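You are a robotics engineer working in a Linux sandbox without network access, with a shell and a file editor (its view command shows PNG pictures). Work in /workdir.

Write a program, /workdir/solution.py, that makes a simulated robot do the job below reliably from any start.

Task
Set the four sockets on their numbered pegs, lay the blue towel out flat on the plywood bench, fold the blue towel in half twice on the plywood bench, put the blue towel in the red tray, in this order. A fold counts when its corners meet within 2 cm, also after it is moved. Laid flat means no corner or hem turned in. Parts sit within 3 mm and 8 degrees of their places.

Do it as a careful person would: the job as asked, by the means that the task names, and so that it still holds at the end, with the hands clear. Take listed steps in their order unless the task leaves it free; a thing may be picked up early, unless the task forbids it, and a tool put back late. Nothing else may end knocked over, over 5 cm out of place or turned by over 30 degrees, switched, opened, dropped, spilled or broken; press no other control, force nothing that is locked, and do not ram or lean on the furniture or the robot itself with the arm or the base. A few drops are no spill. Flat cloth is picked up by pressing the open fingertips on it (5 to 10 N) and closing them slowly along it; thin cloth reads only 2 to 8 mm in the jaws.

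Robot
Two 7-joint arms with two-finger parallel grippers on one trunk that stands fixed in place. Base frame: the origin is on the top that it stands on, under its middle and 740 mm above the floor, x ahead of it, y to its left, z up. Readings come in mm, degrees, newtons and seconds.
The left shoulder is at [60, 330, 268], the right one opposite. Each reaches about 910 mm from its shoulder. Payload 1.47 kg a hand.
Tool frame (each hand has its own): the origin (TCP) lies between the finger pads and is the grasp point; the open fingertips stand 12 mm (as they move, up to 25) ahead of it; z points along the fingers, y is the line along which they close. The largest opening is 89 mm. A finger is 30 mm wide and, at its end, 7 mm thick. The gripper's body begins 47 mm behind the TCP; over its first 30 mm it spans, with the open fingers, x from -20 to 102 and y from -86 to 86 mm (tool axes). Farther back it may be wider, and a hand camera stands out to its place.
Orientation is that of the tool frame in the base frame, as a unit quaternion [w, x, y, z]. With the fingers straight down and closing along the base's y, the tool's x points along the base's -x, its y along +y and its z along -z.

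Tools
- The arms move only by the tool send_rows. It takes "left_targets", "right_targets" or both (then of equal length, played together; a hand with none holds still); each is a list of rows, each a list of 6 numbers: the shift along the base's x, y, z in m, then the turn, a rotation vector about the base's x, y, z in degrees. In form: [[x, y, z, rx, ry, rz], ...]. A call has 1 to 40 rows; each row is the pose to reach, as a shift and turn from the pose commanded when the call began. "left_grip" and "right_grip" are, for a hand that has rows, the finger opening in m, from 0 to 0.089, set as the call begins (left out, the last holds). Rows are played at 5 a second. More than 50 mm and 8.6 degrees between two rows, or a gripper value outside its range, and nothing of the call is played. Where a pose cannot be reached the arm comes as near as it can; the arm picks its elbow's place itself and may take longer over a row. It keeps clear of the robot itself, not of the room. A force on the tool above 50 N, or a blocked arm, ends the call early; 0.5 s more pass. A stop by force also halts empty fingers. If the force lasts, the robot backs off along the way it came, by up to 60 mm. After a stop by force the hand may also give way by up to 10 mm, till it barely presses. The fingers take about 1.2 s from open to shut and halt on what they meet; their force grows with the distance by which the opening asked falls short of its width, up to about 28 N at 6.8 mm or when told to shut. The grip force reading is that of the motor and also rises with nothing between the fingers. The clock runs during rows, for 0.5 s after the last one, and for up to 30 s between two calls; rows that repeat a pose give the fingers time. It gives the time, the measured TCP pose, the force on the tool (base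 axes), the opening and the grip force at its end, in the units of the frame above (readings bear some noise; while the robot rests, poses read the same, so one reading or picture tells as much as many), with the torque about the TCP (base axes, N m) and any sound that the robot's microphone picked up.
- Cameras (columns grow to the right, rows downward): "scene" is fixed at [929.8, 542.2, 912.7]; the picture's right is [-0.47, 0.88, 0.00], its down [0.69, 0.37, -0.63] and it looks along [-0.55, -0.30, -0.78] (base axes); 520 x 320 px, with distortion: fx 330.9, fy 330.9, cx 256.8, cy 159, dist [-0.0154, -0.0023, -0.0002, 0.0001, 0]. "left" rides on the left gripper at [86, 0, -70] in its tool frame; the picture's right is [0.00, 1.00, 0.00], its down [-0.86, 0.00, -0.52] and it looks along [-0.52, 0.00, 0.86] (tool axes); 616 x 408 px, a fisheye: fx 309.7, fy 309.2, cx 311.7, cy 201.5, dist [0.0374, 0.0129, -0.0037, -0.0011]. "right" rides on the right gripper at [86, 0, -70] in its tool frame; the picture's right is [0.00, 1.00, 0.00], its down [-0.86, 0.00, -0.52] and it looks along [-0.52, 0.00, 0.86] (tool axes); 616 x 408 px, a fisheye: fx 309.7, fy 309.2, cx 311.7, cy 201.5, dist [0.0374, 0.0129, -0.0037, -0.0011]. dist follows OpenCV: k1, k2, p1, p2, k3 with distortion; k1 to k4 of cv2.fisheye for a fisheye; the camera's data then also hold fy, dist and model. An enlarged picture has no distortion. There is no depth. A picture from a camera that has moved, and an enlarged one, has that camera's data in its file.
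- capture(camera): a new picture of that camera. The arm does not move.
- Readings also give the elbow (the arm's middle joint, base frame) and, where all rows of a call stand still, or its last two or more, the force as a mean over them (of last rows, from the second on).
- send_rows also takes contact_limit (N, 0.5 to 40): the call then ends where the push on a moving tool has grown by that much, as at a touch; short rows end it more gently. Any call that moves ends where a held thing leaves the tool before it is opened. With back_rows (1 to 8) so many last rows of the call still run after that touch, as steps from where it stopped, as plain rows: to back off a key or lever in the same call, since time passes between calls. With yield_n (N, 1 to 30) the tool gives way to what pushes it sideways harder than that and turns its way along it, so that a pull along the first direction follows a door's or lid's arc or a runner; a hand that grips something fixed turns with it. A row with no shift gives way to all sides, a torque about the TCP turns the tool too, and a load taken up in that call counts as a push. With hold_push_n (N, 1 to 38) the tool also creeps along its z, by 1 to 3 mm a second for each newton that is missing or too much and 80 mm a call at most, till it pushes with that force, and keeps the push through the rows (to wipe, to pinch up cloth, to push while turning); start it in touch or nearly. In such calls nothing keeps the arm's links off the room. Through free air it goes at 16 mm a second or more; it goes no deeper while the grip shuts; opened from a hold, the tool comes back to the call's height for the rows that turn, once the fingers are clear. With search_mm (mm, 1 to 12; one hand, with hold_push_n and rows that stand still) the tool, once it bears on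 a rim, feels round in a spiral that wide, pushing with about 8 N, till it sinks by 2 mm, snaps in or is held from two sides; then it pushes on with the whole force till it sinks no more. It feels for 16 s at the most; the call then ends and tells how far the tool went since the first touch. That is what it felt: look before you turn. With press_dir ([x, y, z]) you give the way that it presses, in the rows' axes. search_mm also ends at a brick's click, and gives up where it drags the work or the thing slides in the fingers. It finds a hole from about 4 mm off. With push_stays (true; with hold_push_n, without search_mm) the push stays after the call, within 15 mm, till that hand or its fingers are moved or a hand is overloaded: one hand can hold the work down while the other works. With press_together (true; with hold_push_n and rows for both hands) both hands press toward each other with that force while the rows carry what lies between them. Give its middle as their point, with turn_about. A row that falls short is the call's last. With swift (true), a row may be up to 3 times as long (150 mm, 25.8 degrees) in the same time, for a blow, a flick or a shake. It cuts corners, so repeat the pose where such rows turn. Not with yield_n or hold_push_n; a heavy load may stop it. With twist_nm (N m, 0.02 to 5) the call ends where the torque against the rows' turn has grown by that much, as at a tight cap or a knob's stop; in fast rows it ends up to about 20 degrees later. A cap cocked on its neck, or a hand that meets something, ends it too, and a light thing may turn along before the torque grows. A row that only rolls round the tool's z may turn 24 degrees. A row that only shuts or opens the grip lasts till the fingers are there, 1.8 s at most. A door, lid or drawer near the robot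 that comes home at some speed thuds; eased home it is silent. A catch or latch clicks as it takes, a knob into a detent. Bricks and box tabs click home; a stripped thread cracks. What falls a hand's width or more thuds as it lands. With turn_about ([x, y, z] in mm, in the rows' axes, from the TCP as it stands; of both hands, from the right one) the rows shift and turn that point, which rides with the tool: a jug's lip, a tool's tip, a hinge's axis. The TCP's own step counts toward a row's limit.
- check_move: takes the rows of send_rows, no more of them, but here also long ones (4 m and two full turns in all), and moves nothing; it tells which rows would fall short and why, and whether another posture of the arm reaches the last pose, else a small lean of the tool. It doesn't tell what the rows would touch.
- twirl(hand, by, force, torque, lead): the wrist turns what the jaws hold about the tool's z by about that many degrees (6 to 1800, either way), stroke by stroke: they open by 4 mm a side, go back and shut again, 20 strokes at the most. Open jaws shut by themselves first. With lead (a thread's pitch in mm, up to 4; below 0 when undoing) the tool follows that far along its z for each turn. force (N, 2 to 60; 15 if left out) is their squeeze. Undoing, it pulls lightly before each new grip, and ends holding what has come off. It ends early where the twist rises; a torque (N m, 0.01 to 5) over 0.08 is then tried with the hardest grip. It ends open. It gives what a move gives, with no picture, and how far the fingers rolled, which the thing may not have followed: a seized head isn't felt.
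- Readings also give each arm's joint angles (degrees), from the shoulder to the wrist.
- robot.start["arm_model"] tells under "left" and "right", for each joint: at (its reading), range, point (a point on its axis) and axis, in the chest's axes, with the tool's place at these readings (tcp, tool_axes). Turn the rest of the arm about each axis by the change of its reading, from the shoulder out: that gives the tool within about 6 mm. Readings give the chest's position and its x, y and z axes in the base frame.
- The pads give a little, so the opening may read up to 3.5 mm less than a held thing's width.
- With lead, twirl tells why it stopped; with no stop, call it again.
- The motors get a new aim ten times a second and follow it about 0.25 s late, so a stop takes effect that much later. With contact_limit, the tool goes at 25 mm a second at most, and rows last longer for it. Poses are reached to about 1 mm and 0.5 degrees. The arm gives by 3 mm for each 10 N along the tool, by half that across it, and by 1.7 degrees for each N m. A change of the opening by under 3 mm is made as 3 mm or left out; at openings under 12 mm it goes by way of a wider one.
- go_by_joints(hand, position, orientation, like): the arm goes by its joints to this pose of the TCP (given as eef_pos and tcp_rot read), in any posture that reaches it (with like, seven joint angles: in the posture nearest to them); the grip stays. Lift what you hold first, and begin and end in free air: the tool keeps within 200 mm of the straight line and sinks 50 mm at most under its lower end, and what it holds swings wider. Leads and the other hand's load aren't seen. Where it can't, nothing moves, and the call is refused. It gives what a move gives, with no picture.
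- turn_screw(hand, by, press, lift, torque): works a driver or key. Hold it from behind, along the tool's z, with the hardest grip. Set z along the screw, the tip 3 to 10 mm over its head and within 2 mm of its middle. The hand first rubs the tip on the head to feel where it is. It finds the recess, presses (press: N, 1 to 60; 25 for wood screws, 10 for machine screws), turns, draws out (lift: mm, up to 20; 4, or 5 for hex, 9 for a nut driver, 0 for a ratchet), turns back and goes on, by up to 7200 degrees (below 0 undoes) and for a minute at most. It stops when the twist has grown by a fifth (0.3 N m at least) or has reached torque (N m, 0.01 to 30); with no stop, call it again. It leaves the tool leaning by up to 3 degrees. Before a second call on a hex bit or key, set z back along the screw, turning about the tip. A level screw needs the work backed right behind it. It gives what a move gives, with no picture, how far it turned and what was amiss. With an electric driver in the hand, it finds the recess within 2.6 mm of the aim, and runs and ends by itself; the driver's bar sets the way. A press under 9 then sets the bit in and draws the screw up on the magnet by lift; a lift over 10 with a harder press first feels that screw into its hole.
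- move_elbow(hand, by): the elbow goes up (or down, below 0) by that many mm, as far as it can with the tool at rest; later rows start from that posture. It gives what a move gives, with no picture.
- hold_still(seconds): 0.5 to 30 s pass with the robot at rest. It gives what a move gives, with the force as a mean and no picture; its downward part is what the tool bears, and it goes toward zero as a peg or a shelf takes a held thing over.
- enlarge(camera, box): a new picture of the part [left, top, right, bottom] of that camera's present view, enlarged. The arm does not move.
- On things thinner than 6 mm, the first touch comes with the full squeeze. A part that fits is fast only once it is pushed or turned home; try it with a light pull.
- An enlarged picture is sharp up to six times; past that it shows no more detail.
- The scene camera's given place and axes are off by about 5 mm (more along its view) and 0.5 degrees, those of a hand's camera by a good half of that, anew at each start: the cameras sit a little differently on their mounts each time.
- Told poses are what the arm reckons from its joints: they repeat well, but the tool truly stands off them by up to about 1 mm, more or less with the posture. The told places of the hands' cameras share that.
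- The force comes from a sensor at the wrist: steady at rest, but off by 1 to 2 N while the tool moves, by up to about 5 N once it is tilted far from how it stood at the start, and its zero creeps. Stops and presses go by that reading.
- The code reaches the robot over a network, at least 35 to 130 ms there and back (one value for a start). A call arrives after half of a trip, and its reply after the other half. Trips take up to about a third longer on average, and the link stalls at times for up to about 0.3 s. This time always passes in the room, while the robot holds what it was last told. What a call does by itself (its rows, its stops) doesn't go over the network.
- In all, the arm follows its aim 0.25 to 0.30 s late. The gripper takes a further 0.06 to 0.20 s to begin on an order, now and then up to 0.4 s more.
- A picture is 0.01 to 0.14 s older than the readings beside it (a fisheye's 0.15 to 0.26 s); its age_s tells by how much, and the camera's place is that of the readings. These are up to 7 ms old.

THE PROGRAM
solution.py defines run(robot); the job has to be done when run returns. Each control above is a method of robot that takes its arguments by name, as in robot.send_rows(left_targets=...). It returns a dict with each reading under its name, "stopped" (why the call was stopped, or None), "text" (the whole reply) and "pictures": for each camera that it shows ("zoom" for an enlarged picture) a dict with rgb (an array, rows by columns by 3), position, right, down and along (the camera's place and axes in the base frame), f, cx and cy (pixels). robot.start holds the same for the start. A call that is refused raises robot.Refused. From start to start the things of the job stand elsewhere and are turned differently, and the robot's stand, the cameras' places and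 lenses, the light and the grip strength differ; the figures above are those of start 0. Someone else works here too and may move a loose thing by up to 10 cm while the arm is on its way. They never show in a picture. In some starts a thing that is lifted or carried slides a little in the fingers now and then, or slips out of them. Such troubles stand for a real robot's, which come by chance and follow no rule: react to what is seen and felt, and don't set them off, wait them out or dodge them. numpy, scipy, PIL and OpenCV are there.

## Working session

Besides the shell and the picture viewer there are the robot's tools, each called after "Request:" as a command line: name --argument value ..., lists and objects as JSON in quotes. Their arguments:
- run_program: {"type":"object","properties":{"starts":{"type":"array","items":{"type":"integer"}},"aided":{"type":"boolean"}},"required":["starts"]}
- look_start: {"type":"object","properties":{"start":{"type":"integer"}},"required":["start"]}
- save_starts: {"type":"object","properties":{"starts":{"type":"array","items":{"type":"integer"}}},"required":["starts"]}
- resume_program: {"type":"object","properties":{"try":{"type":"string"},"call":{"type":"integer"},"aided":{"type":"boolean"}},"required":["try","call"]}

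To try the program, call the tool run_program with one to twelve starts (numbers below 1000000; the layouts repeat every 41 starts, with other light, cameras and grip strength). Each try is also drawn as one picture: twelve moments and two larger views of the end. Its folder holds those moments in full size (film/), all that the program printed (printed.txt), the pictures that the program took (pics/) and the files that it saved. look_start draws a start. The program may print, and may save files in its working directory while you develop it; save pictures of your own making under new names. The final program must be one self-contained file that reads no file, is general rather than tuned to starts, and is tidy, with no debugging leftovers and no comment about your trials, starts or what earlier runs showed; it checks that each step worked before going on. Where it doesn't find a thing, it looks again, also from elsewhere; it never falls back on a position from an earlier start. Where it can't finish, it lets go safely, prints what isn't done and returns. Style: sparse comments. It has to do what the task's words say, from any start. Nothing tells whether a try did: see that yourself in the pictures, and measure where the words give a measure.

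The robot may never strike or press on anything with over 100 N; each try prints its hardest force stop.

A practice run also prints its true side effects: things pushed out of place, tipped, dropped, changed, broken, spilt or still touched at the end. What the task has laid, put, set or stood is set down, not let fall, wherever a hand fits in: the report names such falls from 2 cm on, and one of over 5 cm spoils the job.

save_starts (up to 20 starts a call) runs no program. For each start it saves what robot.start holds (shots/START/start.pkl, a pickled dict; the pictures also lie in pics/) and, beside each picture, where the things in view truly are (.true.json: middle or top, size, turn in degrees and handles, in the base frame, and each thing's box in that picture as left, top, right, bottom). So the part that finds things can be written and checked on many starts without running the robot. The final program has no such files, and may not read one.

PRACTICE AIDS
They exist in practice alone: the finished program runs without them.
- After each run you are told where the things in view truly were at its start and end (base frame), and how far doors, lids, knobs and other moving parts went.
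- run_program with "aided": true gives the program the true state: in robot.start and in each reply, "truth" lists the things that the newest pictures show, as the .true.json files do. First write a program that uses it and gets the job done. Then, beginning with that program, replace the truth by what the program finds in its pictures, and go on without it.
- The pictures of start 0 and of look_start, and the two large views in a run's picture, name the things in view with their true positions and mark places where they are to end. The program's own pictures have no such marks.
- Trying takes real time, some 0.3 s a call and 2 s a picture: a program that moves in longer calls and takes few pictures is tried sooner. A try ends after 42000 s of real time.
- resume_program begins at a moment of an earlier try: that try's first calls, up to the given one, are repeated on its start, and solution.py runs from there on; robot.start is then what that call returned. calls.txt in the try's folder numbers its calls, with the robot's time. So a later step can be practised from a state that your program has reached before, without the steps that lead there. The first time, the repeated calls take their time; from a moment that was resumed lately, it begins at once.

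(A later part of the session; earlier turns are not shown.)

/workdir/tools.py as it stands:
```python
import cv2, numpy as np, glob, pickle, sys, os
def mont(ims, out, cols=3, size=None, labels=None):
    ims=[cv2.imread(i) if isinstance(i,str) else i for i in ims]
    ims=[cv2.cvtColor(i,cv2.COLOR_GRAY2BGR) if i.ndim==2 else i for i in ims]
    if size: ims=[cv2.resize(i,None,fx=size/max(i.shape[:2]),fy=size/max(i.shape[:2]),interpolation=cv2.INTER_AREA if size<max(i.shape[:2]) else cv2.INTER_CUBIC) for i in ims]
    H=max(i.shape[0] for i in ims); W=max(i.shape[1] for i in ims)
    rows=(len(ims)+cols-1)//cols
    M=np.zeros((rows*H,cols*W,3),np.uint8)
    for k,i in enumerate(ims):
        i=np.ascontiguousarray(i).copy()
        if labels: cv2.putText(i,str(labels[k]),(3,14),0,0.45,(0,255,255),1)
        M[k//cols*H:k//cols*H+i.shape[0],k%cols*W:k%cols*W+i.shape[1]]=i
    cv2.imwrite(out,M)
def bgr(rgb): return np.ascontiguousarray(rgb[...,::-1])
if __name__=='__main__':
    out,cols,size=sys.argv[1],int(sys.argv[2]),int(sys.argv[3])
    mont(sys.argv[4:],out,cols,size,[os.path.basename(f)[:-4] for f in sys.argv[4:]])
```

View /workdir/tmp/m.png

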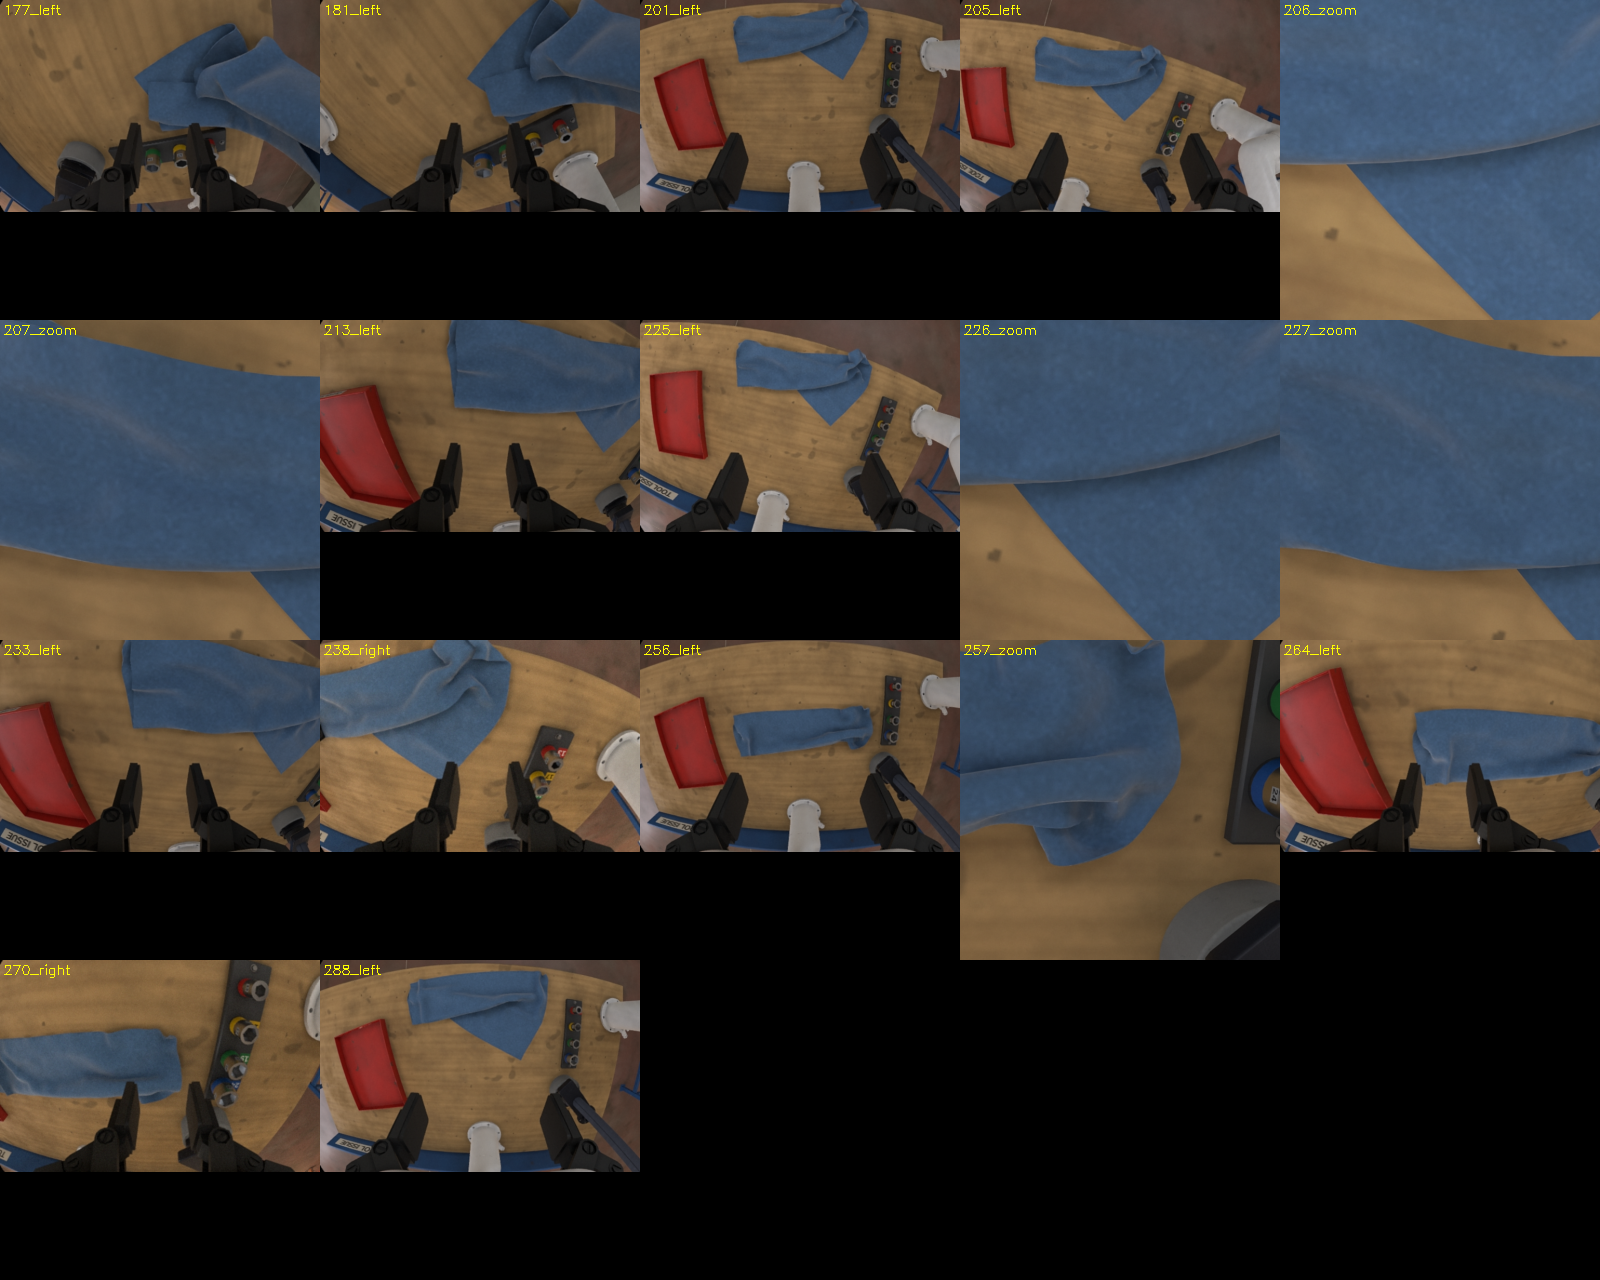

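```bash
cd /workdir; ls; wc -l src/*.py; cat t.sh b.sh show.sh; cat src/base.py src/arms.py
```

```text
__pycache__
b.sh
exp
last.sh
lib.py
log.txt
looks.py
mk.sh
pics
runs
shots
show.sh
solution.py
src
start0
t.sh
t_col.py
t_fing.py
t_fk.py
t_geo.py
t_lay.py
t_rail.py
t_sock.py
t_x.py
tmp
tools.py
  213 src/arms.py
  160 src/base.py
  107 src/bench.py
  130 src/cloth.py
   87 src/dbg.py
   41 src/dbg2.py
   38 src/edges.py
   84 src/eyes.py
  132 src/folder.py
  382 src/sockets.py
  261 src/things.py
  270 src/towel.py
 1905 total
#!/bin/bash
cd /workdir; ./b.sh src/cloth.py src/towel.py src/folder.py src/dbg.py src/dbg2.py "$@"
#!/bin/bash
cd /workdir; ./mk.sh src/base.py src/arms.py src/edges.py src/eyes.py src/things.py src/bench.py src/sockets.py "$@"
#!/bin/bash
# show.sh [cols size dir] : montage of a run's pictures (own: from pkl), and its short log
cd /workdir; d=${3:-$(ls -d runs/* | tail -1)}; echo $d; tail -1 $d/calls.txt
python3 tools.py tmp/m.png ${1:-4} ${2:-400} $(ls $d/pics/*.png | grep -v _scene | tail -n +${FROM:-1} | head -${MAX:-24})
grep -vE "^    ?\{|^     \{|HALT stopped in row .{1,3} \((left|right) hand\): the force on the tool changed|^s towel" $d/log.txt | uniq | cut -c1-${W:-190} | tail -${TAIL:-45}
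import copy
import itertools
import math

import cv2
import numpy as np
from scipy import ndimage, optimize, spatial
from scipy.spatial.transform import Rotation

HANDS = ("left", "right")
OPEN = 89.0
UP = np.array([0.0, 0.0, 1.0])


class Trouble(Exception):
    pass


def other(hand):
    return "right" if hand == "left" else "left"


def wrap(angle, period=360.0):
    return (angle + period / 2) % period - period / 2


def unit(v):
    v = np.asarray(v, float)
    return v / max(np.linalg.norm(v), 1e-9)


def heading(v):
    return math.degrees(math.atan2(v[1], v[0]))


def toward(angle):
    return np.array([math.cos(math.radians(angle)), math.sin(math.radians(angle))])


def at(xy, z):
    return np.array([xy[0], xy[1], z], float)


def dist(a, b):
    return float(np.linalg.norm(np.asarray(a, float) - np.asarray(b, float)))


def across(v):
    return np.array([-v[1], v[0]])


def pose(xy, z, yaw, lean=(0.0, 0.0)):
    """Position, heading of the camera side, and the level direction (degrees long) in which the fingers swing."""
    return np.array([xy[0], xy[1], z, yaw, lean[0], lean[1]], float)


def swing(lean):
    return Rotation.from_rotvec([lean[1], -lean[0], 0.0], degrees=True)


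def tool_rot(p):
    return swing(p[4:]) * Rotation.from_euler("ZX", [p[3], 180.0], degrees=True)


def pose_of(pos, rot, near_yaw):
    fingers = rot.apply(UP)
    lean = unit(fingers[:2]) * math.degrees(math.acos(np.clip(-fingers[2], -1, 1)))
    yaw = heading((swing(lean).inv() * rot).apply([1, 0, 0]))
    return pose(pos, pos[2], near_yaw + wrap(yaw - near_yaw), lean)


def pitched(xy, z, yaw, pitch):
    return pose(xy, z, yaw, pitch * toward(yaw))


def raised(p, by):
    return p + [0, 0, by, 0, 0, 0]


class Picture:
    def __init__(self, data):
        self.data = data
        self.rgb = np.ascontiguousarray(data["rgb"]).astype(np.uint8)
        self.pos = np.array(data["position"], float)
        self.axes = np.array([data["right"], data["down"], data["along"]], float)
        self.f = np.array([data["f"], data.get("fy", data["f"])], float)
        self.c = np.array([data["cx"], data["cy"]], float)
        self.model = data.get("model")
        self.k = np.array(data.get("dist", np.zeros(5)), float)
        self.h, self.w = self.rgb.shape[:2]

    def project(self, points):
        q = (np.asarray(points, float) - self.pos) @ self.axes.T
        k = self.k
        if self.model == "fisheye":
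            r = np.maximum(np.hypot(q[..., 0], q[..., 1]), 1e-9)
            t = np.arctan2(r, q[..., 2])
            t2 = t * t
            bent = t * (1 + t2 * (k[0] + t2 * (k[1] + t2 * (k[2] + t2 * k[3]))))
            uv = q[..., :2] * (np.where(t < 1.4, bent, 9.0) / r)[..., None]
        else:
            uv = q[..., :2] / np.maximum(q[..., 2:], 1e-3)
            r2 = np.minimum((uv ** 2).sum(-1, keepdims=True), 2.0)
            uv = uv * (1 + r2 * (k[0] + r2 * k[1]))
        return uv * self.f + self.c

    def rays(self, pixels):
        uv = (np.asarray(pixels, float) - self.c) / self.f
        bent = np.maximum(np.linalg.norm(uv, axis=-1, keepdims=True), 1e-9)
        k, t = self.k, bent
        for _ in range(8):
            t2 = t * t
            if self.model == "fisheye":
                t = bent / (1 + t2 * (k[0] + t2 * (k[1] + t2 * (k[2] + t2 * k[3]))))
            else:
                t = bent / (1 + t2 * (k[0] + t2 * k[1]))
        if self.model != "fisheye":
            t = np.arctan(t)
        return np.concatenate([uv / bent * np.sin(t), np.cos(t)], -1) @ self.axes

    def on_plane(self, pixels, z):
        d = self.rays(pixels)
        return self.pos + d * ((z - self.pos[2]) / np.minimum(d[..., 2:], -1e-3))

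    def shows(self, points, margin=0):
        uv = self.project(points)
        return ((uv >= margin) & (uv <= np.array([self.w, self.h]) - 1 - margin)).all(-1)

    def sample(self, points, image):
        uv = self.project(points).astype(np.float32)
        return cv2.remap(image, uv[..., 0], uv[..., 1], cv2.INTER_LINEAR)

    def placed(self, pos, axes):
        twin = copy.copy(self)
        twin.pos, twin.axes = pos, axes
        return twin

    def nudged(self, error):
        """Corrected by a shift along the camera's own axes and a roll."""
        turn = Rotation.from_rotvec(error[3] * self.axes[2], degrees=True)
        return self.placed(self.pos + error[:3] @ self.axes, turn.apply(self.axes))


class Grid:
    """A raster on the bench: columns along x, rows along y."""

    def __init__(self, centre, half, step):
        self.step = step
        self.shape = tuple(int(2 * h / step) + 1 for h in np.broadcast_to(half, 2)[::-1])
        self.origin = np.asarray(centre[:2], float) - (np.array(self.shape[::-1]) - 1) * step / 2

    def points(self, z=0.0):
        v, u = np.indices(self.shape)
        return np.dstack([self.origin[0] + u * self.step, self.origin[1] + v * self.step, np.full(self.shape, z)])

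    def xy(self, cells):
        return self.origin + np.asarray(cells, float) * self.step

    def cells(self, xy):
        return (np.asarray(xy, float)[..., :2] - self.origin) / self.step
class Arms:
    """Both arms in absolute terms. Yaw is not wrapped, so that it follows the last joint."""

    def __init__(self, robot):
        self.robot = robot
        self.now = {}
        self.aim = {}
        self.moving = False
        self.note(robot.start)
        model = robot.start["arm_model"]
        self.shoulder = {h: np.array(model[h]["point"][0]) + robot.start["chest position"] for h in HANDS}
        for hand in HANDS:
            sign = -np.sign(model[hand]["axis"][0][2])
            self.aim[hand] = pose(self.pos(hand), 0, self.azimuth(hand, self.pos(hand)) + sign * self.joints(hand)[6])
            self.settle(hand)

    def note(self, reply):
        self.now.update({k: v for k, v in reply.items() if k != "pictures"})
        return reply

    def pos(self, hand):
        return np.array(self.now[hand + "_eef_pos"], float)

    def rot(self, hand):
        w, x, y, z = self.now[hand + "_tcp_rot"]
        return Rotation.from_quat([x, y, z, w])

    def force(self, hand):
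        return np.array(self.now[hand + "_wrist_force"], float)

    def width(self, hand):
        return float(self.now[hand + "_grip_width"])

    def joints(self, hand):
        return np.array(self.now[hand + "_joint angles"], float)

    def outward(self, hand, xy):
        return unit(np.asarray(xy[:2]) - self.shoulder[hand][:2])

    def azimuth(self, hand, xy):
        return heading(self.outward(hand, xy))

    def radius(self, hand, xy):
        return dist(xy[:2], self.shoulder[hand][:2])

    def wrist(self, hand, p):
        """Where the wrist comes to stand, from the shoulder."""
        return p[:3] + swing(p[4:]).apply(at(-76 * self.outward(hand, p), 247)) - self.shoulder[hand]

    def stretch(self, hand, p):
        wrist = self.wrist(hand, p)
        if wrist[2] < 0 and math.hypot(*wrist[:2]) < 300:
            wrist[2] = 0
        return float(np.linalg.norm(wrist))

    def strain(self, hand, p):
        """How awkward a pose is for the arm."""
        twist, stretch = abs(p[3] - self.azimuth(hand, p)), self.stretch(hand, p)
        apart = min(self.radius(other(hand), p[:3] + swing(p[4:]).apply(UP * back)) for back in (80, 247))
        if twist > 155 or not 130 < stretch < 665 or apart < 228 or abs(heading(self.wrist(hand, p))) > 135:
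            return math.inf
        return ((twist / 100) ** 2 + (max(0, 190 - stretch) / 25) ** 2 + (max(0, stretch - 570) / 40) ** 2
                + (max(0, 280 - apart) / 30) ** 2 + math.hypot(*p[4:]) / 30)

    def reaching(self, hand, xy, z, yaw=None):
        """Fingers as nearly down as the arm's length allows."""
        yaw = self.aim[hand][3] if yaw is None else yaw
        out = self.outward(hand, xy)
        sense = 1 if self.stretch(hand, pose(xy, z, yaw)) > 400 else -1
        for lean in range(0, 64, 3):
            p = pose(xy, z, yaw, sense * lean * out)
            if 190 < self.stretch(hand, p) < 620:
                break
        return p

    def settle(self, hand):
        """Take the measured pose as the commanded one."""
        self.aim[hand] = pose_of(self.pos(hand), self.rot(hand), self.aim[hand][3])

    def easy_yaw(self, hand, xy, yaw, period=360.0):
        """The equivalent of yaw that keeps the last joint nearest its middle."""
        middle = self.azimuth(hand, xy)
        return middle + wrap(yaw - middle, period)

    def here(self, hand, xy=None, z=None, yaw=None, lean=None):
        now = self.aim[hand]
        return pose(now if xy is None else xy, now[2] if z is None else z,
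                    now[3] if yaw is None else yaw, now[4:] if lean is None else lean)

    def rows(self, hand, poses):
        start = self.aim[hand]
        back = tool_rot(start).inv()
        return [[float(v) for v in np.r_[(p[:3] - start[:3]) / 1000, (tool_rot(p) * back).as_rotvec(degrees=True)]]
                for p in poses]

    def send(self, tracks, grips=None, **options):
        """One call; tracks maps a hand to its poses, row by row. Tells whether it was cut short."""
        for hand, poses in tracks.items():
            options[hand + "_targets"] = self.rows(hand, poses)
        for hand, opening in (grips or {}).items():
            options[hand + "_grip"] = float(np.clip(opening, 0, OPEN)) / 1000
        reply = self.note(self.robot.send_rows(**options))
        self.moving = True
        halt = reply["stopped"] or next((key for key in reply if "out of reach" in key), None)
        for hand, poses in tracks.items():
            self.aim[hand] = np.array(poses[-1], float)
            if halt or "hold_push_n" in options:
                self.settle(hand)
        return halt

    def tracks(self, ways, speed):
        """Rows through the way points of each hand, leg by leg in step."""
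        here = {h: self.aim[h] for h in ways}
        tracks = {h: [] for h in ways}
        for leg in range(len(next(iter(ways.values())))):
            count = 0
            for h in ways:
                step = ways[h][leg] - here[h]
                sinking = step[2] < 0 and ways[h][leg][2] < 130
                count = max(count, math.ceil(np.linalg.norm(step[:3]) / min(speed / 5, 48) - 0.01),
                            math.ceil(-step[2] / 18 - 0.01) * sinking,
                            math.ceil((abs(step[3]) + np.linalg.norm(step[4:])) / 8.4 - 0.01))
            for h in ways:
                tracks[h] += list(np.linspace(here[h], ways[h][leg], count + 1)[1:])
                here[h] = ways[h][leg]
        return {h: t or [ways[h][-1]] for h, t in tracks.items()}

    def way(self, hand, goal, z, start=None):
        """Up to height z, round the arm's own foot, and down."""
        start = self.aim[hand] if start is None else start
        a, b = raised(start, max(0, z - start[2])), raised(goal, max(0, z - goal[2]))
        points, first, last = [a], self.azimuth(hand, a), self.azimuth(hand, b)
        nearest = min(self.radius(hand, p) for p in np.linspace(a, b, 11))
        if nearest < 220 and abs(last - first) > 30:
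            for share in np.linspace(0, 1, 2 + int(abs(last - first) / 30))[1:-1]:
                radius = max(230, (1 - share) * self.radius(hand, a) + share * self.radius(hand, b))
                xy = self.shoulder[hand][:2] + radius * toward(first + share * (last - first))
                points.append(np.r_[xy, (a + share * (b - a))[2:]])
        return points + [b, goal]

    def withdraw(self, hand, z):
        """Up to height z; where that is barred, back along the fingers or away from the robot."""
        for _ in range(4):
            p = self.aim[hand]
            if p[2] > z - 3 or not self.attempt({hand: [self.here(hand, z=z)]}):
                return
            p = self.aim[hand]
            for way in (swing(p[4:]).apply(UP), at(unit(p[:2]), 1), at(self.outward(hand, p), 1),
                        at(self.outward(other(hand), p), 0.3)):
                steps = [p + np.r_[d * way, 0, 0, 0] for d in (10, 20, 30)]
                if self.possible({hand: steps}) and not self.attempt({hand: steps[-1:]}):
                    break

    def unwind(self, hand):
        """Into a plain posture ahead of the shoulder, where rows lead nowhere."""
        self.withdraw(hand, 220)
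        goal = pose(self.shoulder[hand][:2] + [330, 0], 320, 0)
        x, y, z, w = tool_rot(goal).as_quat()
        try:
            self.note(self.robot.go_by_joints(hand=hand, position=goal[:3].tolist(), orientation=[w, x, y, z],
                                              like=[0, -10, 0, 120, 0, 60, 0]))
            self.aim[hand], self.moving = goal, True
            self.settle(hand)
        except self.robot.Refused:
            pass

    def possible(self, ways):
        here = {h: self.aim[h] for h in ways}
        tracks = {h: [] for h in ways}
        for leg in zip(*ways.values()):
            if all(np.allclose(p, here[h]) for h, p in zip(ways, leg)):
                continue
            count = 1 + int(max(np.abs(p - here[h])[3:].sum() for h, p in zip(ways, leg)) / 60)
            for h, p in zip(ways, leg):
                tracks[h] += list(np.linspace(here[h], p, count + 1)[1:])
                here[h] = p
        if not any(tracks.values()):
            return True
        picks = np.unique(np.linspace(0, max(map(len, tracks.values())) - 1, 40).round().astype(int))
        try:
            reply = self.robot.check_move(**{h + "_targets": self.rows(h, np.array(t)[picks]) for h, t in tracks.items()})
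        except self.robot.Refused:
            return False
        return not any("fall short" in key for key in reply)

    def attempt(self, ways, speed=240.0, grips=None, **options):
        tracks = self.tracks(ways, speed)
        while True:
            total = len(next(iter(tracks.values())))
            count = 1
            while count < min(40, total) and all(
                    np.abs(t[count][3:] - self.aim[h][3:]).sum() < 170 for h, t in tracks.items()):
                count += 1
            halt = self.send({h: t[:count] for h, t in tracks.items()}, grips, **options)
            if halt or count == total:
                return halt
            tracks, grips = {h: t[count:] for h, t in tracks.items()}, None

    def follow(self, ways, **options):
        halt = self.attempt(ways, **options)
        if halt:
            raise Trouble("a move was cut short: " + halt)

    def move(self, hand, *way, grip=None, **options):
        self.follow({hand: list(way)}, grips=None if grip is None else {hand: grip}, **options)

    def grip(self, hands, opening, rows=1, **options):
        hands = [hands] if isinstance(hands, str) else hands
        return self.send({h: [self.aim[h]] * rows for h in hands}, {h: opening for h in hands}, **options)

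    def wait(self, seconds):
        self.note(self.robot.hold_still(seconds=seconds))
        self.moving = False
```

```bash
cd /workdir; cat src/cloth.py src/towel.py
```

```text
LONG, SHORT = 450.0, 300.0


class Tip:
    """A corner of an outline, from the stretch of outline round it."""

    def __init__(self, line, index):
        self.xy = line[index]
        self.ways = [line.take(index + sense * np.arange(240), 0, mode="wrap") for sense in (1, -1)]
        arms = [way[4:31] for way in self.ways]
        self.sides = [unit(arm[-8:].mean(0) - arm[:8].mean(0)) for arm in arms]
        self.inward = unit(self.sides[0] + self.sides[1])
        self.angle = (heading(self.sides[1]) - heading(self.sides[0])) % 360
        self.flaw = abs(self.angle - 90) / 4 + max(
            np.abs((arm - self.xy) @ across(side)).max() for arm, side in zip(arms, self.sides))


class Hem:
    """One side of a square corner: how far it is seen to run straight, and how far there is cloth along it."""

    def __init__(self, sheet, tip, side):
        self.tip, self.way = tip, tip.ways[side]
        k = 25
        while k < 228 and unit(self.way[k + 10] - self.way[k]) @ unit(self.way[k] - tip.xy) > 0.87:
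            k += 1
        self.end = self.way[k + 3]
        self.along, self.free = unit(self.way[k] - tip.xy), dist(self.end, tip.xy)
        self.inside = across(self.along) * (1 - 2 * side)
        self.reach = self.free
        while self.reach < 500 and max(sheet.depth(self.place(self.reach, d)) for d in (5, 20)) > 0:
            self.reach += 4

    def place(self, along, inside):
        return self.tip.xy + along * self.along + inside * self.inside

    def spot(self, along):
        """Just inside the hem, this far from the corner."""
        return self.way[np.argmin(abs((self.way[:int(self.free / 2) + 8] - self.tip.xy) @ self.along - along))] + 12 * self.inside

    def seam(self, picture):
        """How plainly the hem goes on as a line across the layer beneath it."""
        grey = np.log(picture.rgb[..., 1:].mean(2, dtype=np.float32) + 10)
        t, s = np.meshgrid(np.arange(14, 100.0), np.arange(-7, 7.1, 0.25), indexing="ij")
        best = 0.0
        for slope in np.arange(-0.14, 0.141, 0.007):
            xy = self.end + t[..., None] * self.along + (s + slope * t)[..., None] * self.inside
            strip = picture.sample(np.dstack([xy, np.full(t.shape, 2.0)]), grey)
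            ridge = ndimage.gaussian_filter1d(strip, 3, axis=1, order=2)
            best = max(best, np.median(ridge.reshape(-1, 2, len(s[0])).mean(1), 0)[8:-8].max() / ridge.std())
        return float(best)


class Sheet:
    """The towel's outline as seen from above, counter-clockwise in steps of 2 mm."""

    def __init__(self, bench, pictures, near, z=2.0, half=480, step=2.0):
        grid = Grid(near, half, step)
        points = grid.points(z)
        blue, best = np.zeros(grid.shape, np.float32), np.zeros(grid.shape)
        for picture in pictures:
            cloth = clothy(picture)
            clear = cv2.morphologyEx((cloth | woody(picture)).astype(np.uint8), cv2.MORPH_CLOSE, np.ones((7, 7)))
            clear[:235 if picture.model == "fisheye" else None] = 1
            weight = (picture.sample(points, clear.astype(np.float32)) > 0.99) / np.linalg.norm(points - picture.pos, axis=2)
            blue = np.where(weight > best, picture.sample(points, cloth.astype(np.float32)), blue)
            best = np.maximum(best, weight)
        mask = (blue > 0.5) & ~bench.lookup(bench.wall, points)
        mask = cv2.morphologyEx(mask.astype(np.uint8), cv2.MORPH_CLOSE, np.ones((3, 3)))
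        contours = cv2.findContours(mask, cv2.RETR_EXTERNAL, cv2.CHAIN_APPROX_NONE)[0]
        contours = [c for c in contours if cv2.contourArea(c) * step ** 2 > 1200 and bench.lookup(bench.top, grid.xy(c)).any()]
        if not contours:
            raise Trouble("the towel is not in sight")
        contour = max(contours, key=cv2.contourArea)[::-1, 0]
        hidden = cv2.dilate((best == 0).astype(np.uint8), np.ones((5, 5)), borderValue=1)[contour[:, 1], contour[:, 0]]
        self.hidden = grid.xy(contour[hidden > 0])
        line = ndimage.gaussian_filter1d(grid.xy(contour), 1.0, axis=0, mode="wrap")
        line = np.r_[line, line[:1]]
        run = np.r_[0, np.cumsum(np.linalg.norm(np.diff(line, axis=0), axis=1))]
        self.line = np.column_stack([np.interp(np.arange(0, run[-1], 2), run, v) for v in line.T])
        self.polygon = self.line.astype(np.float32)
        self.area = cv2.contourArea(self.polygon)
        box = cv2.boxPoints(cv2.minAreaRect(self.polygon)).astype(float)
        self.box = box if dist(box[0], box[1]) > dist(box[1], box[2]) else np.roll(box, 1, 0)
        self.middle, self.axis = box.mean(0), unit(self.box[1] - self.box[0])

        a, b = (np.roll(self.line, k, 0) - self.line for k in (-14, 14))
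        angles = (np.arctan2(b[:, 1], b[:, 0]) - np.arctan2(a[:, 1], a[:, 0])) % (2 * math.pi)
        sharp = (angles == ndimage.minimum_filter1d(angles, 21, mode="wrap")) & (angles < 2.45)
        self.tips = [Tip(self.line, i) for i in np.flatnonzero(sharp)]

    def depth(self, xy):
        """How far inside the outline a point lies."""
        return cv2.pointPolygonTest(self.polygon, (float(xy[0]), float(xy[1])), True)

    def tip_near(self, xy, within):
        tip = min(self.tips, key=lambda t: dist(t.xy, xy), default=None)
        if tip is None or dist(tip.xy, xy) > within:
            raise Trouble("the towel does not lie as expected")
        return tip

    def slide(self, seen, xy):
        """By how much the outline round xy lies elsewhere in a later view."""
        points, tree = self.line[np.linalg.norm(self.line - xy, axis=1) < 70], spatial.cKDTree(seen.line)
        shift = np.zeros(2)
        for _ in range(40):
            gaps, nearest = tree.query(points + shift)
            shift += np.average(seen.line[nearest] - points - shift, 0, 1 / (8 + gaps))
        if np.median(gaps) > 4 or np.linalg.norm(shift) > 30:
            raise Trouble("the towel does not lie as expected")
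        return shift

    def long_hems(self):
        hems = [Hem(self, tip, side) for tip in self.tips if tip.flaw < 9 for side in (0, 1)]
        return [hem for hem in hems if 340 < hem.reach < 475 and hem.free > 80]

    def corners(self):
        """The points of the outline that reach farthest into the corners of its box."""
        ways = [unit(unit(c - self.box[i - 1]) + unit(c - self.box[i - 3])) for i, c in enumerate(self.box)]
        return np.array([self.line[np.argmax(self.line @ way)] for way in ways])

    def misfit(self, length, width):
        """By how much the outline departs from a rectangle of this size."""
        corners = self.corners()
        ideal = (np.array([-1, 1, 1, -1]) * length + 1j * np.array([-1, -1, 1, 1]) * width) / 2
        seen = (corners - corners.mean(0)) @ [1, 1j]
        turn = (seen * ideal.conj()).sum()
        turn /= abs(turn)
        local = (self.line - corners.mean(0)) @ [1, 1j] / turn
        rim = np.maximum(abs(local.real) - length / 2, abs(local.imag) - width / 2)
        return float(max(np.abs(seen - ideal * turn).max(), np.abs(rim).max()))
HOVER = 150.0
PINCH_OPENING = 36.0


def on_tips(xy, z, yaw, lean):
    """The pose that has the shut fingertips at this place."""
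    p = pose(xy, z, yaw, lean)
    p[:3] += swing(p[4:]).apply(24 * UP)
    return p


def tips_of(p):
    return p[:3] - swing(p[4:]).apply(24 * UP)


class ClothHands:
    """Pinching, hanging and laying, with the choice of where."""

    def __init__(self, worker):
        self.worker, self.arms, self.eyes, self.bench = worker, worker.arms, worker.eyes, worker.bench
        self.holding = set()

    def map_room(self):
        bench = self.bench
        xy = bench.grid.points()[..., :2]
        free = bench.top & ~bench.tray & (bench.rail.gap(xy) > 0) & (np.linalg.norm(xy, axis=2) > 55)
        for hand in HANDS:
            free &= np.linalg.norm(xy - self.arms.shoulder[hand][:2], axis=2) > 68
        self.room = (ndimage.distance_transform_edt(free) - ndimage.distance_transform_edt(~free)) * bench.grid.step
        cells = xy[::4, ::4][self.room[::4, ::4] > 10]
        self.cells = cells[self.awkward("left", cells) + self.awkward("right", cells) < 40]
        self.centre = self.cells[np.argmin(self.cramped(self.cells, 250) / 20 + self.awkward_pair(
            self.cells + [0, 230], self.cells - [0, 230]))]

    def cramped(self, xy, margin):
        return (np.maximum(0, margin - self.bench.lookup(self.room, xy)) / 10) ** 2

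    def awkward(self, hand, xy):
        """A quick guess at the strain of working at these places."""
        own, apart = (np.linalg.norm(xy - self.arms.shoulder[h][:2], axis=-1) for h in (hand, other(hand)))
        return ((np.maximum(0, 300 - own) / 45) ** 2 + (np.maximum(0, own - 540) / 55) ** 2
                + (np.maximum(0, 300 - apart) / 30) ** 2 + (np.maximum(0, 130 - xy[..., 0]) / 30) ** 2)

    def awkward_pair(self, a, b):
        sine = (a - b)[..., 1] / np.linalg.norm(a - b, axis=-1)
        return np.minimum(self.awkward("left", a) + self.awkward("right", b) + 2 * (1 - sine) ** 4,
                          self.awkward("left", b) + self.awkward("right", a) + 2 * (1 + sine) ** 4)

    def aloft(self, hand, xy, z, yaw):
        """The fingertips at this place, as nearly down as the arm's length allows."""
        out = self.arms.outward(hand, xy)
        sense = 1 if self.arms.stretch(hand, on_tips(xy, z, yaw, (0, 0))) > 400 else -1
        for lean in range(0, 64, 3):
            p = on_tips(xy, max(z, 7 + lean / 4), yaw, sense * lean * out)
            if 190 < self.arms.stretch(hand, p) < 610:
                break
        return p

    def toil(self, hand, p, opening=PINCH_OPENING):
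        """The strain of a pose; without bound where the hand would touch something other than the bench."""
        points = p[:3] + tool_rot(p).apply(hand_points(opening))
        height = self.bench.height(points[:, :2], margin=6, cloth=0)
        return math.inf if ((height > 0) & (points[:, 2] < height + 5)).any() else self.arms.strain(hand, p)

    def clash(self, poses):
        a, b = (p[:3] + tool_rot(p).apply(hand_points(PINCH_OPENING)) for p in poses)
        return (max(0, 60 - np.linalg.norm(a[:, None] - b, axis=2).min()) / 12) ** 2

    def pinches(self, hand, xy, closing):
        options = []
        for turn, pitch in itertools.product((90, -90), (0, -12, -24, 12, 24)):
            yaw = self.arms.easy_yaw(hand, xy, closing + turn)
            p = on_tips(xy + np.sign(pitch) * 8 * toward(yaw), abs(pitch) / 4, yaw, pitch * toward(yaw))
            options.append((self.toil(hand, p) + abs(pitch) / 15, p))
        return sorted((o for o in options if o[0] < math.inf), key=lambda o: o[0])

    def hover(self, p):
        return raised(p, HOVER - p[2])

    def approach(self, grips):
        """Brings the hands, one after the other, over their pinches if the way down is open."""
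        arms = self.arms
        for order in itertools.permutations(grips):
            ways = {hand: [arms.aim[hand]] for hand in grips}
            for hand in order:
                for p in arms.way(hand, self.hover(grips[hand]), TRAVEL):
                    for h in grips:
                        ways[h].append(p if h == hand else ways[h][-1])
            if arms.possible({h: ways[h] + [grips[h]] for h in grips}):
                for hand in order:
                    arms.move(hand, *arms.way(hand, self.hover(grips[hand]), TRAVEL), grip=PINCH_OPENING)
                return True
        return False

    def glance(self, hand, near):
        return Sheet(self.bench, [self.eyes.look(hand)], near, half=300, step=1.0)

    def pinch(self, hand, p, thinnest=0.7):
        arms = self.arms
        arms.move(hand, self.hover(p), raised(p, 16))
        if not arms.attempt({hand: [raised(p, -5)]}, contact_limit=4):
            raise Trouble("the fingers met nothing")
        self.holding.add(hand)
        arms.grip(hand, 0, rows=2, hold_push_n=7, press_dir=[0, 0, -1])
        if arms.width(hand) < thinnest:
            raise Trouble("the pinch is empty")

    def take(self, options):
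        """Each option is a cost and, hand by hand, a pose and a function that tells from a glance how far to shift it."""
        for _, grips in sorted(options, key=lambda o: o[0])[:8]:
            if len(grips) == 1 and not self.holding:
                self.worker.park(other(*grips))
            if self.approach({hand: p for hand, (p, _) in grips.items()}):
                for hand, (p, shift) in grips.items():
                    self.pinch(hand, p + np.r_[shift(self.glance(hand, p)), 0, 0, 0, 0])
                return next(iter(grips)) if len(grips) == 1 else None
        raise Trouble("the towel is out of reach")

    def pairings(self, first, second):
        """Options for taking two spots, each a place, a closing direction and a shift function."""
        for a, b in ((first, second), (second, first)):
            crossing = 2 * (1 - unit(a[0] - b[0])[1]) ** 4
            for (cost, p), (more, q) in itertools.product(self.pinches("left", *a[:2]), self.pinches("right", *b[:2])):
                yield cost + more + crossing + self.clash((p, q)), {"left": (p, a[2]), "right": (q, b[2])}

    def line(self):
        """Middle, heading and length of the line from the right fingertips to the left."""
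        a, b = (tips_of(self.arms.aim[hand])[:2] for hand in HANDS)
        return (a + b) / 2, 90 + wrap(heading(a - b) - 90), dist(a, b)

    def abreast(self, stations, turns):
        """Way points of both hands; a station is a line's middle, heading, length and height."""
        return {hand: [self.aloft(hand, middle + self.worker.side(hand) * span / 2 * toward(angle), z, angle + turns[hand])
                       for middle, angle, span, z in stations] for hand in HANDS}

    def lay_places(self, shape, span, hang, onward):
        """Where to lay a hanging sheet: cost, middle and heading of the held line, direction of travel."""
        rim = np.concatenate([np.linspace(a, b, 6) for a, b in zip(shape, np.roll(shape, 1, 0))])
        places = []
        for angle, side in itertools.product(range(0, 181, 10), (1, -1)):
            e = toward(angle)
            n = side * across(e)

            def place(s, t):
                return self.cells + s * e - t * n

            cost = np.max([self.cramped(place(s, t), 30) + self.cramped(place(s, t + 45), 0) / 4 for s, t in rim], 0)
            cost += self.awkward("left", place(span / 2, 0)) + self.awkward("right", place(-span / 2, 0))
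            cost += 2 * (1 - e[1]) ** 4 + onward(place, side)
            for _ in range(2):
                best = int(np.argmin(cost))
                places.append((cost[best], self.cells[best], angle, n))
                cost = cost + 99 * (np.linalg.norm(self.cells - self.cells[best], axis=1) < 35)
        return sorted(places, key=lambda p: p[0])

    def turns(self):
        return {hand: self.arms.aim[hand][3] - self.line()[1] for hand in HANDS}

    def hoist(self, z, longest, line=None):
        """Lifts what both hands hold, where it is or to the given line, and pulls it taut. Gives the span."""
        arms, turns = self.arms, self.turns()
        middle, angle, span = self.line()
        if line is None:
            stations = [(middle, angle, span - 10, height) for height in (z / 3, 2 * z / 3, z)]
        else:
            arms.follow({h: [self.aloft(h, tips_of(arms.aim[h]), 200, arms.aim[h][3])] for h in HANDS}, speed=150)
            stations, turns = [(*line, z)], dict.fromkeys(HANDS, -90)
        arms.follow(self.abreast(stations, turns), speed=130)
        middle, angle, _, _ = stations[-1]

        def tension():
            return (arms.force("right") - arms.force("left"))[:2] @ toward(angle) / 2

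        slack = tension()
        for _ in range(4):
            if not arms.attempt(self.abreast([(middle, angle, longest, z)], turns), contact_limit=2.2) or tension() > slack + 1.3:
                break
        self.check_hold()
        return self.line()[2]

    def check_hold(self):
        if min(self.arms.width(hand) for hand in self.holding) < 0.5:
            raise Trouble("the towel slipped")

    def lay(self, shape, hang, onward):
        """Draws what hangs between the hands down on the bench; shape is its outline along and behind the held line."""
        arms, turns = self.arms, self.turns()
        middle, angle_now, span = self.line()
        options = []
        for cost, end, angle, n in self.lay_places(shape, span, hang, onward)[:16]:
            top = end - (hang + 45) * n
            over = [(middle + s * (top - middle), angle_now + s * (angle - angle_now), span - 3, hang + 30)
                    for s in (0.25, 0.5, 0.75, 1)]
            down = [(end - back * n, angle, span - 3, z) for back, z in
                    ((hang + 5, hang - 5), (0.66 * hang - 8, 0.66 * hang), (0.33 * hang - 4, 0.33 * hang + 3), (0, 7))]
            over, down = self.abreast(over, turns), self.abreast(down, turns)
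            cost += sum(max(self.toil(hand, p) for p in over[hand][-1:] + down[hand]) for hand in HANDS)
            options.append((cost + abs(angle - angle_now) / 60, (end, angle, n), over, down))
        for cost, place, over, down in sorted(options, key=lambda o: o[0]):
            if cost < math.inf and arms.possible({hand: over[hand] + down[hand] for hand in HANDS}):
                arms.follow(over, speed=140)
                arms.wait(0.5)
                arms.follow(down, speed=110)
                self.check_hold()
                self.release()
                return place
        raise Trouble("there is no room for the towel")

    def release(self):
        hands, self.holding = list(self.holding), set()
        self.arms.grip(hands, 30)
        self.arms.attempt({hand: [raised(self.arms.aim[hand], 100)] for hand in hands})

    def trail(self, hand):
        """Hangs the towel from one hand, lays its lowest corner on the bench and takes that with the other."""
        arms, free = self.arms, other(hand)
        self.worker.park(free)
        options, side = [], self.worker.side(hand)
        for angle in range(15 * side, 180 * side, 15 * side):
            d = toward(angle)
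            cost = sum(self.cramped(self.cells + t * d, room) for t, room in ((-110, 40), (0, 100), (80, 90), (190, 10)))
            cost += self.awkward(free, self.cells) + self.awkward(hand, self.cells + 190 * d) / 3 + 3 * (1 - abs(d[1])) ** 2
            cost += (np.maximum(0, np.linalg.norm(self.cells - 130 * d - arms.shoulder[hand][:2], axis=1) - 430) / 50) ** 2
            tail, now, yaw = self.cells[np.argmin(cost)], tips_of(arms.aim[hand]), angle - 90 * side
            way = [self.aloft(hand, now, max(now[2], 200), arms.aim[hand][3])]
            way += [self.aloft(hand, tail + t * d, z, yaw) for t, z in ((-130, 530), (-60, 470), (65, 360), (190, 250))]
            options.append((cost.min() + max(arms.strain(hand, p) for p in way[1:]) / 3, tail, d, way))
        for cost, tail, d, way in sorted(options, key=lambda o: o[0])[:8]:
            if arms.possible({hand: way}):
                break
        else:
            raise Trouble("there is no room for the towel")
        arms.move(hand, *way[:2], speed=200)
        arms.wait(1)
        arms.move(hand, *way[2:], speed=130)
        self.check_hold()
        for _, p in self.pinches(free, tail + 20 * d, heading(d)):
            if self.approach({free: p}):
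                break
        else:
            raise Trouble("the towel's end is out of reach")
        sheet = self.glance(free, tail)
        tip = min((t for t in sheet.tips if min([99] + [dist(t.xy, xy) for xy in sheet.hidden]) > 10),
                  key=lambda t: t.xy @ d, default=None)
        if tip is None:
            raise Trouble("the towel's end is not in sight")
        self.take(self.corner_options(sheet, tip, (free,)))

    def corner_options(self, sheet, tip, hands=HANDS, inset=22):
        xy = tip.xy + inset * tip.inward
        for hand, turn in itertools.product(hands, (0, 30, -30, 60, -60)):
            for cost, p in self.pinches(hand, xy, heading(tip.inward) + turn)[:4]:
                untwisted = self.worker.side(hand) * toward(p[3]) @ across(tip.inward)
                yield cost + abs(turn) / 30 - untwisted, {hand: (p, lambda seen: sheet.slide(seen, xy))}

    def let_go(self):
        """Puts down whatever is still held, in the open."""
        arms = self.arms
        held = [hand for hand in self.holding if arms.width(hand) > 0.4 and arms.pos(hand)[2] > 45]
        if held:
            shift = self.centre - np.mean([arms.aim[hand][:2] for hand in held], 0)
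            yaws = {h: arms.aim[h][3] + arms.azimuth(h, arms.aim[h][:2] + shift) - arms.azimuth(h, arms.aim[h])
                    if len(held) == 1 else arms.aim[h][3] for h in held}
            for z in (None, 60):
                arms.attempt({h: [self.aloft(h, arms.aim[h][:2] + shift * (z is None), z or max(arms.aim[h][2], 200), yaws[h])]
                              for h in held}, speed=150)
        if self.holding:
            self.release()
        for hand in HANDS:
            arms.withdraw(hand, HOVER)
```

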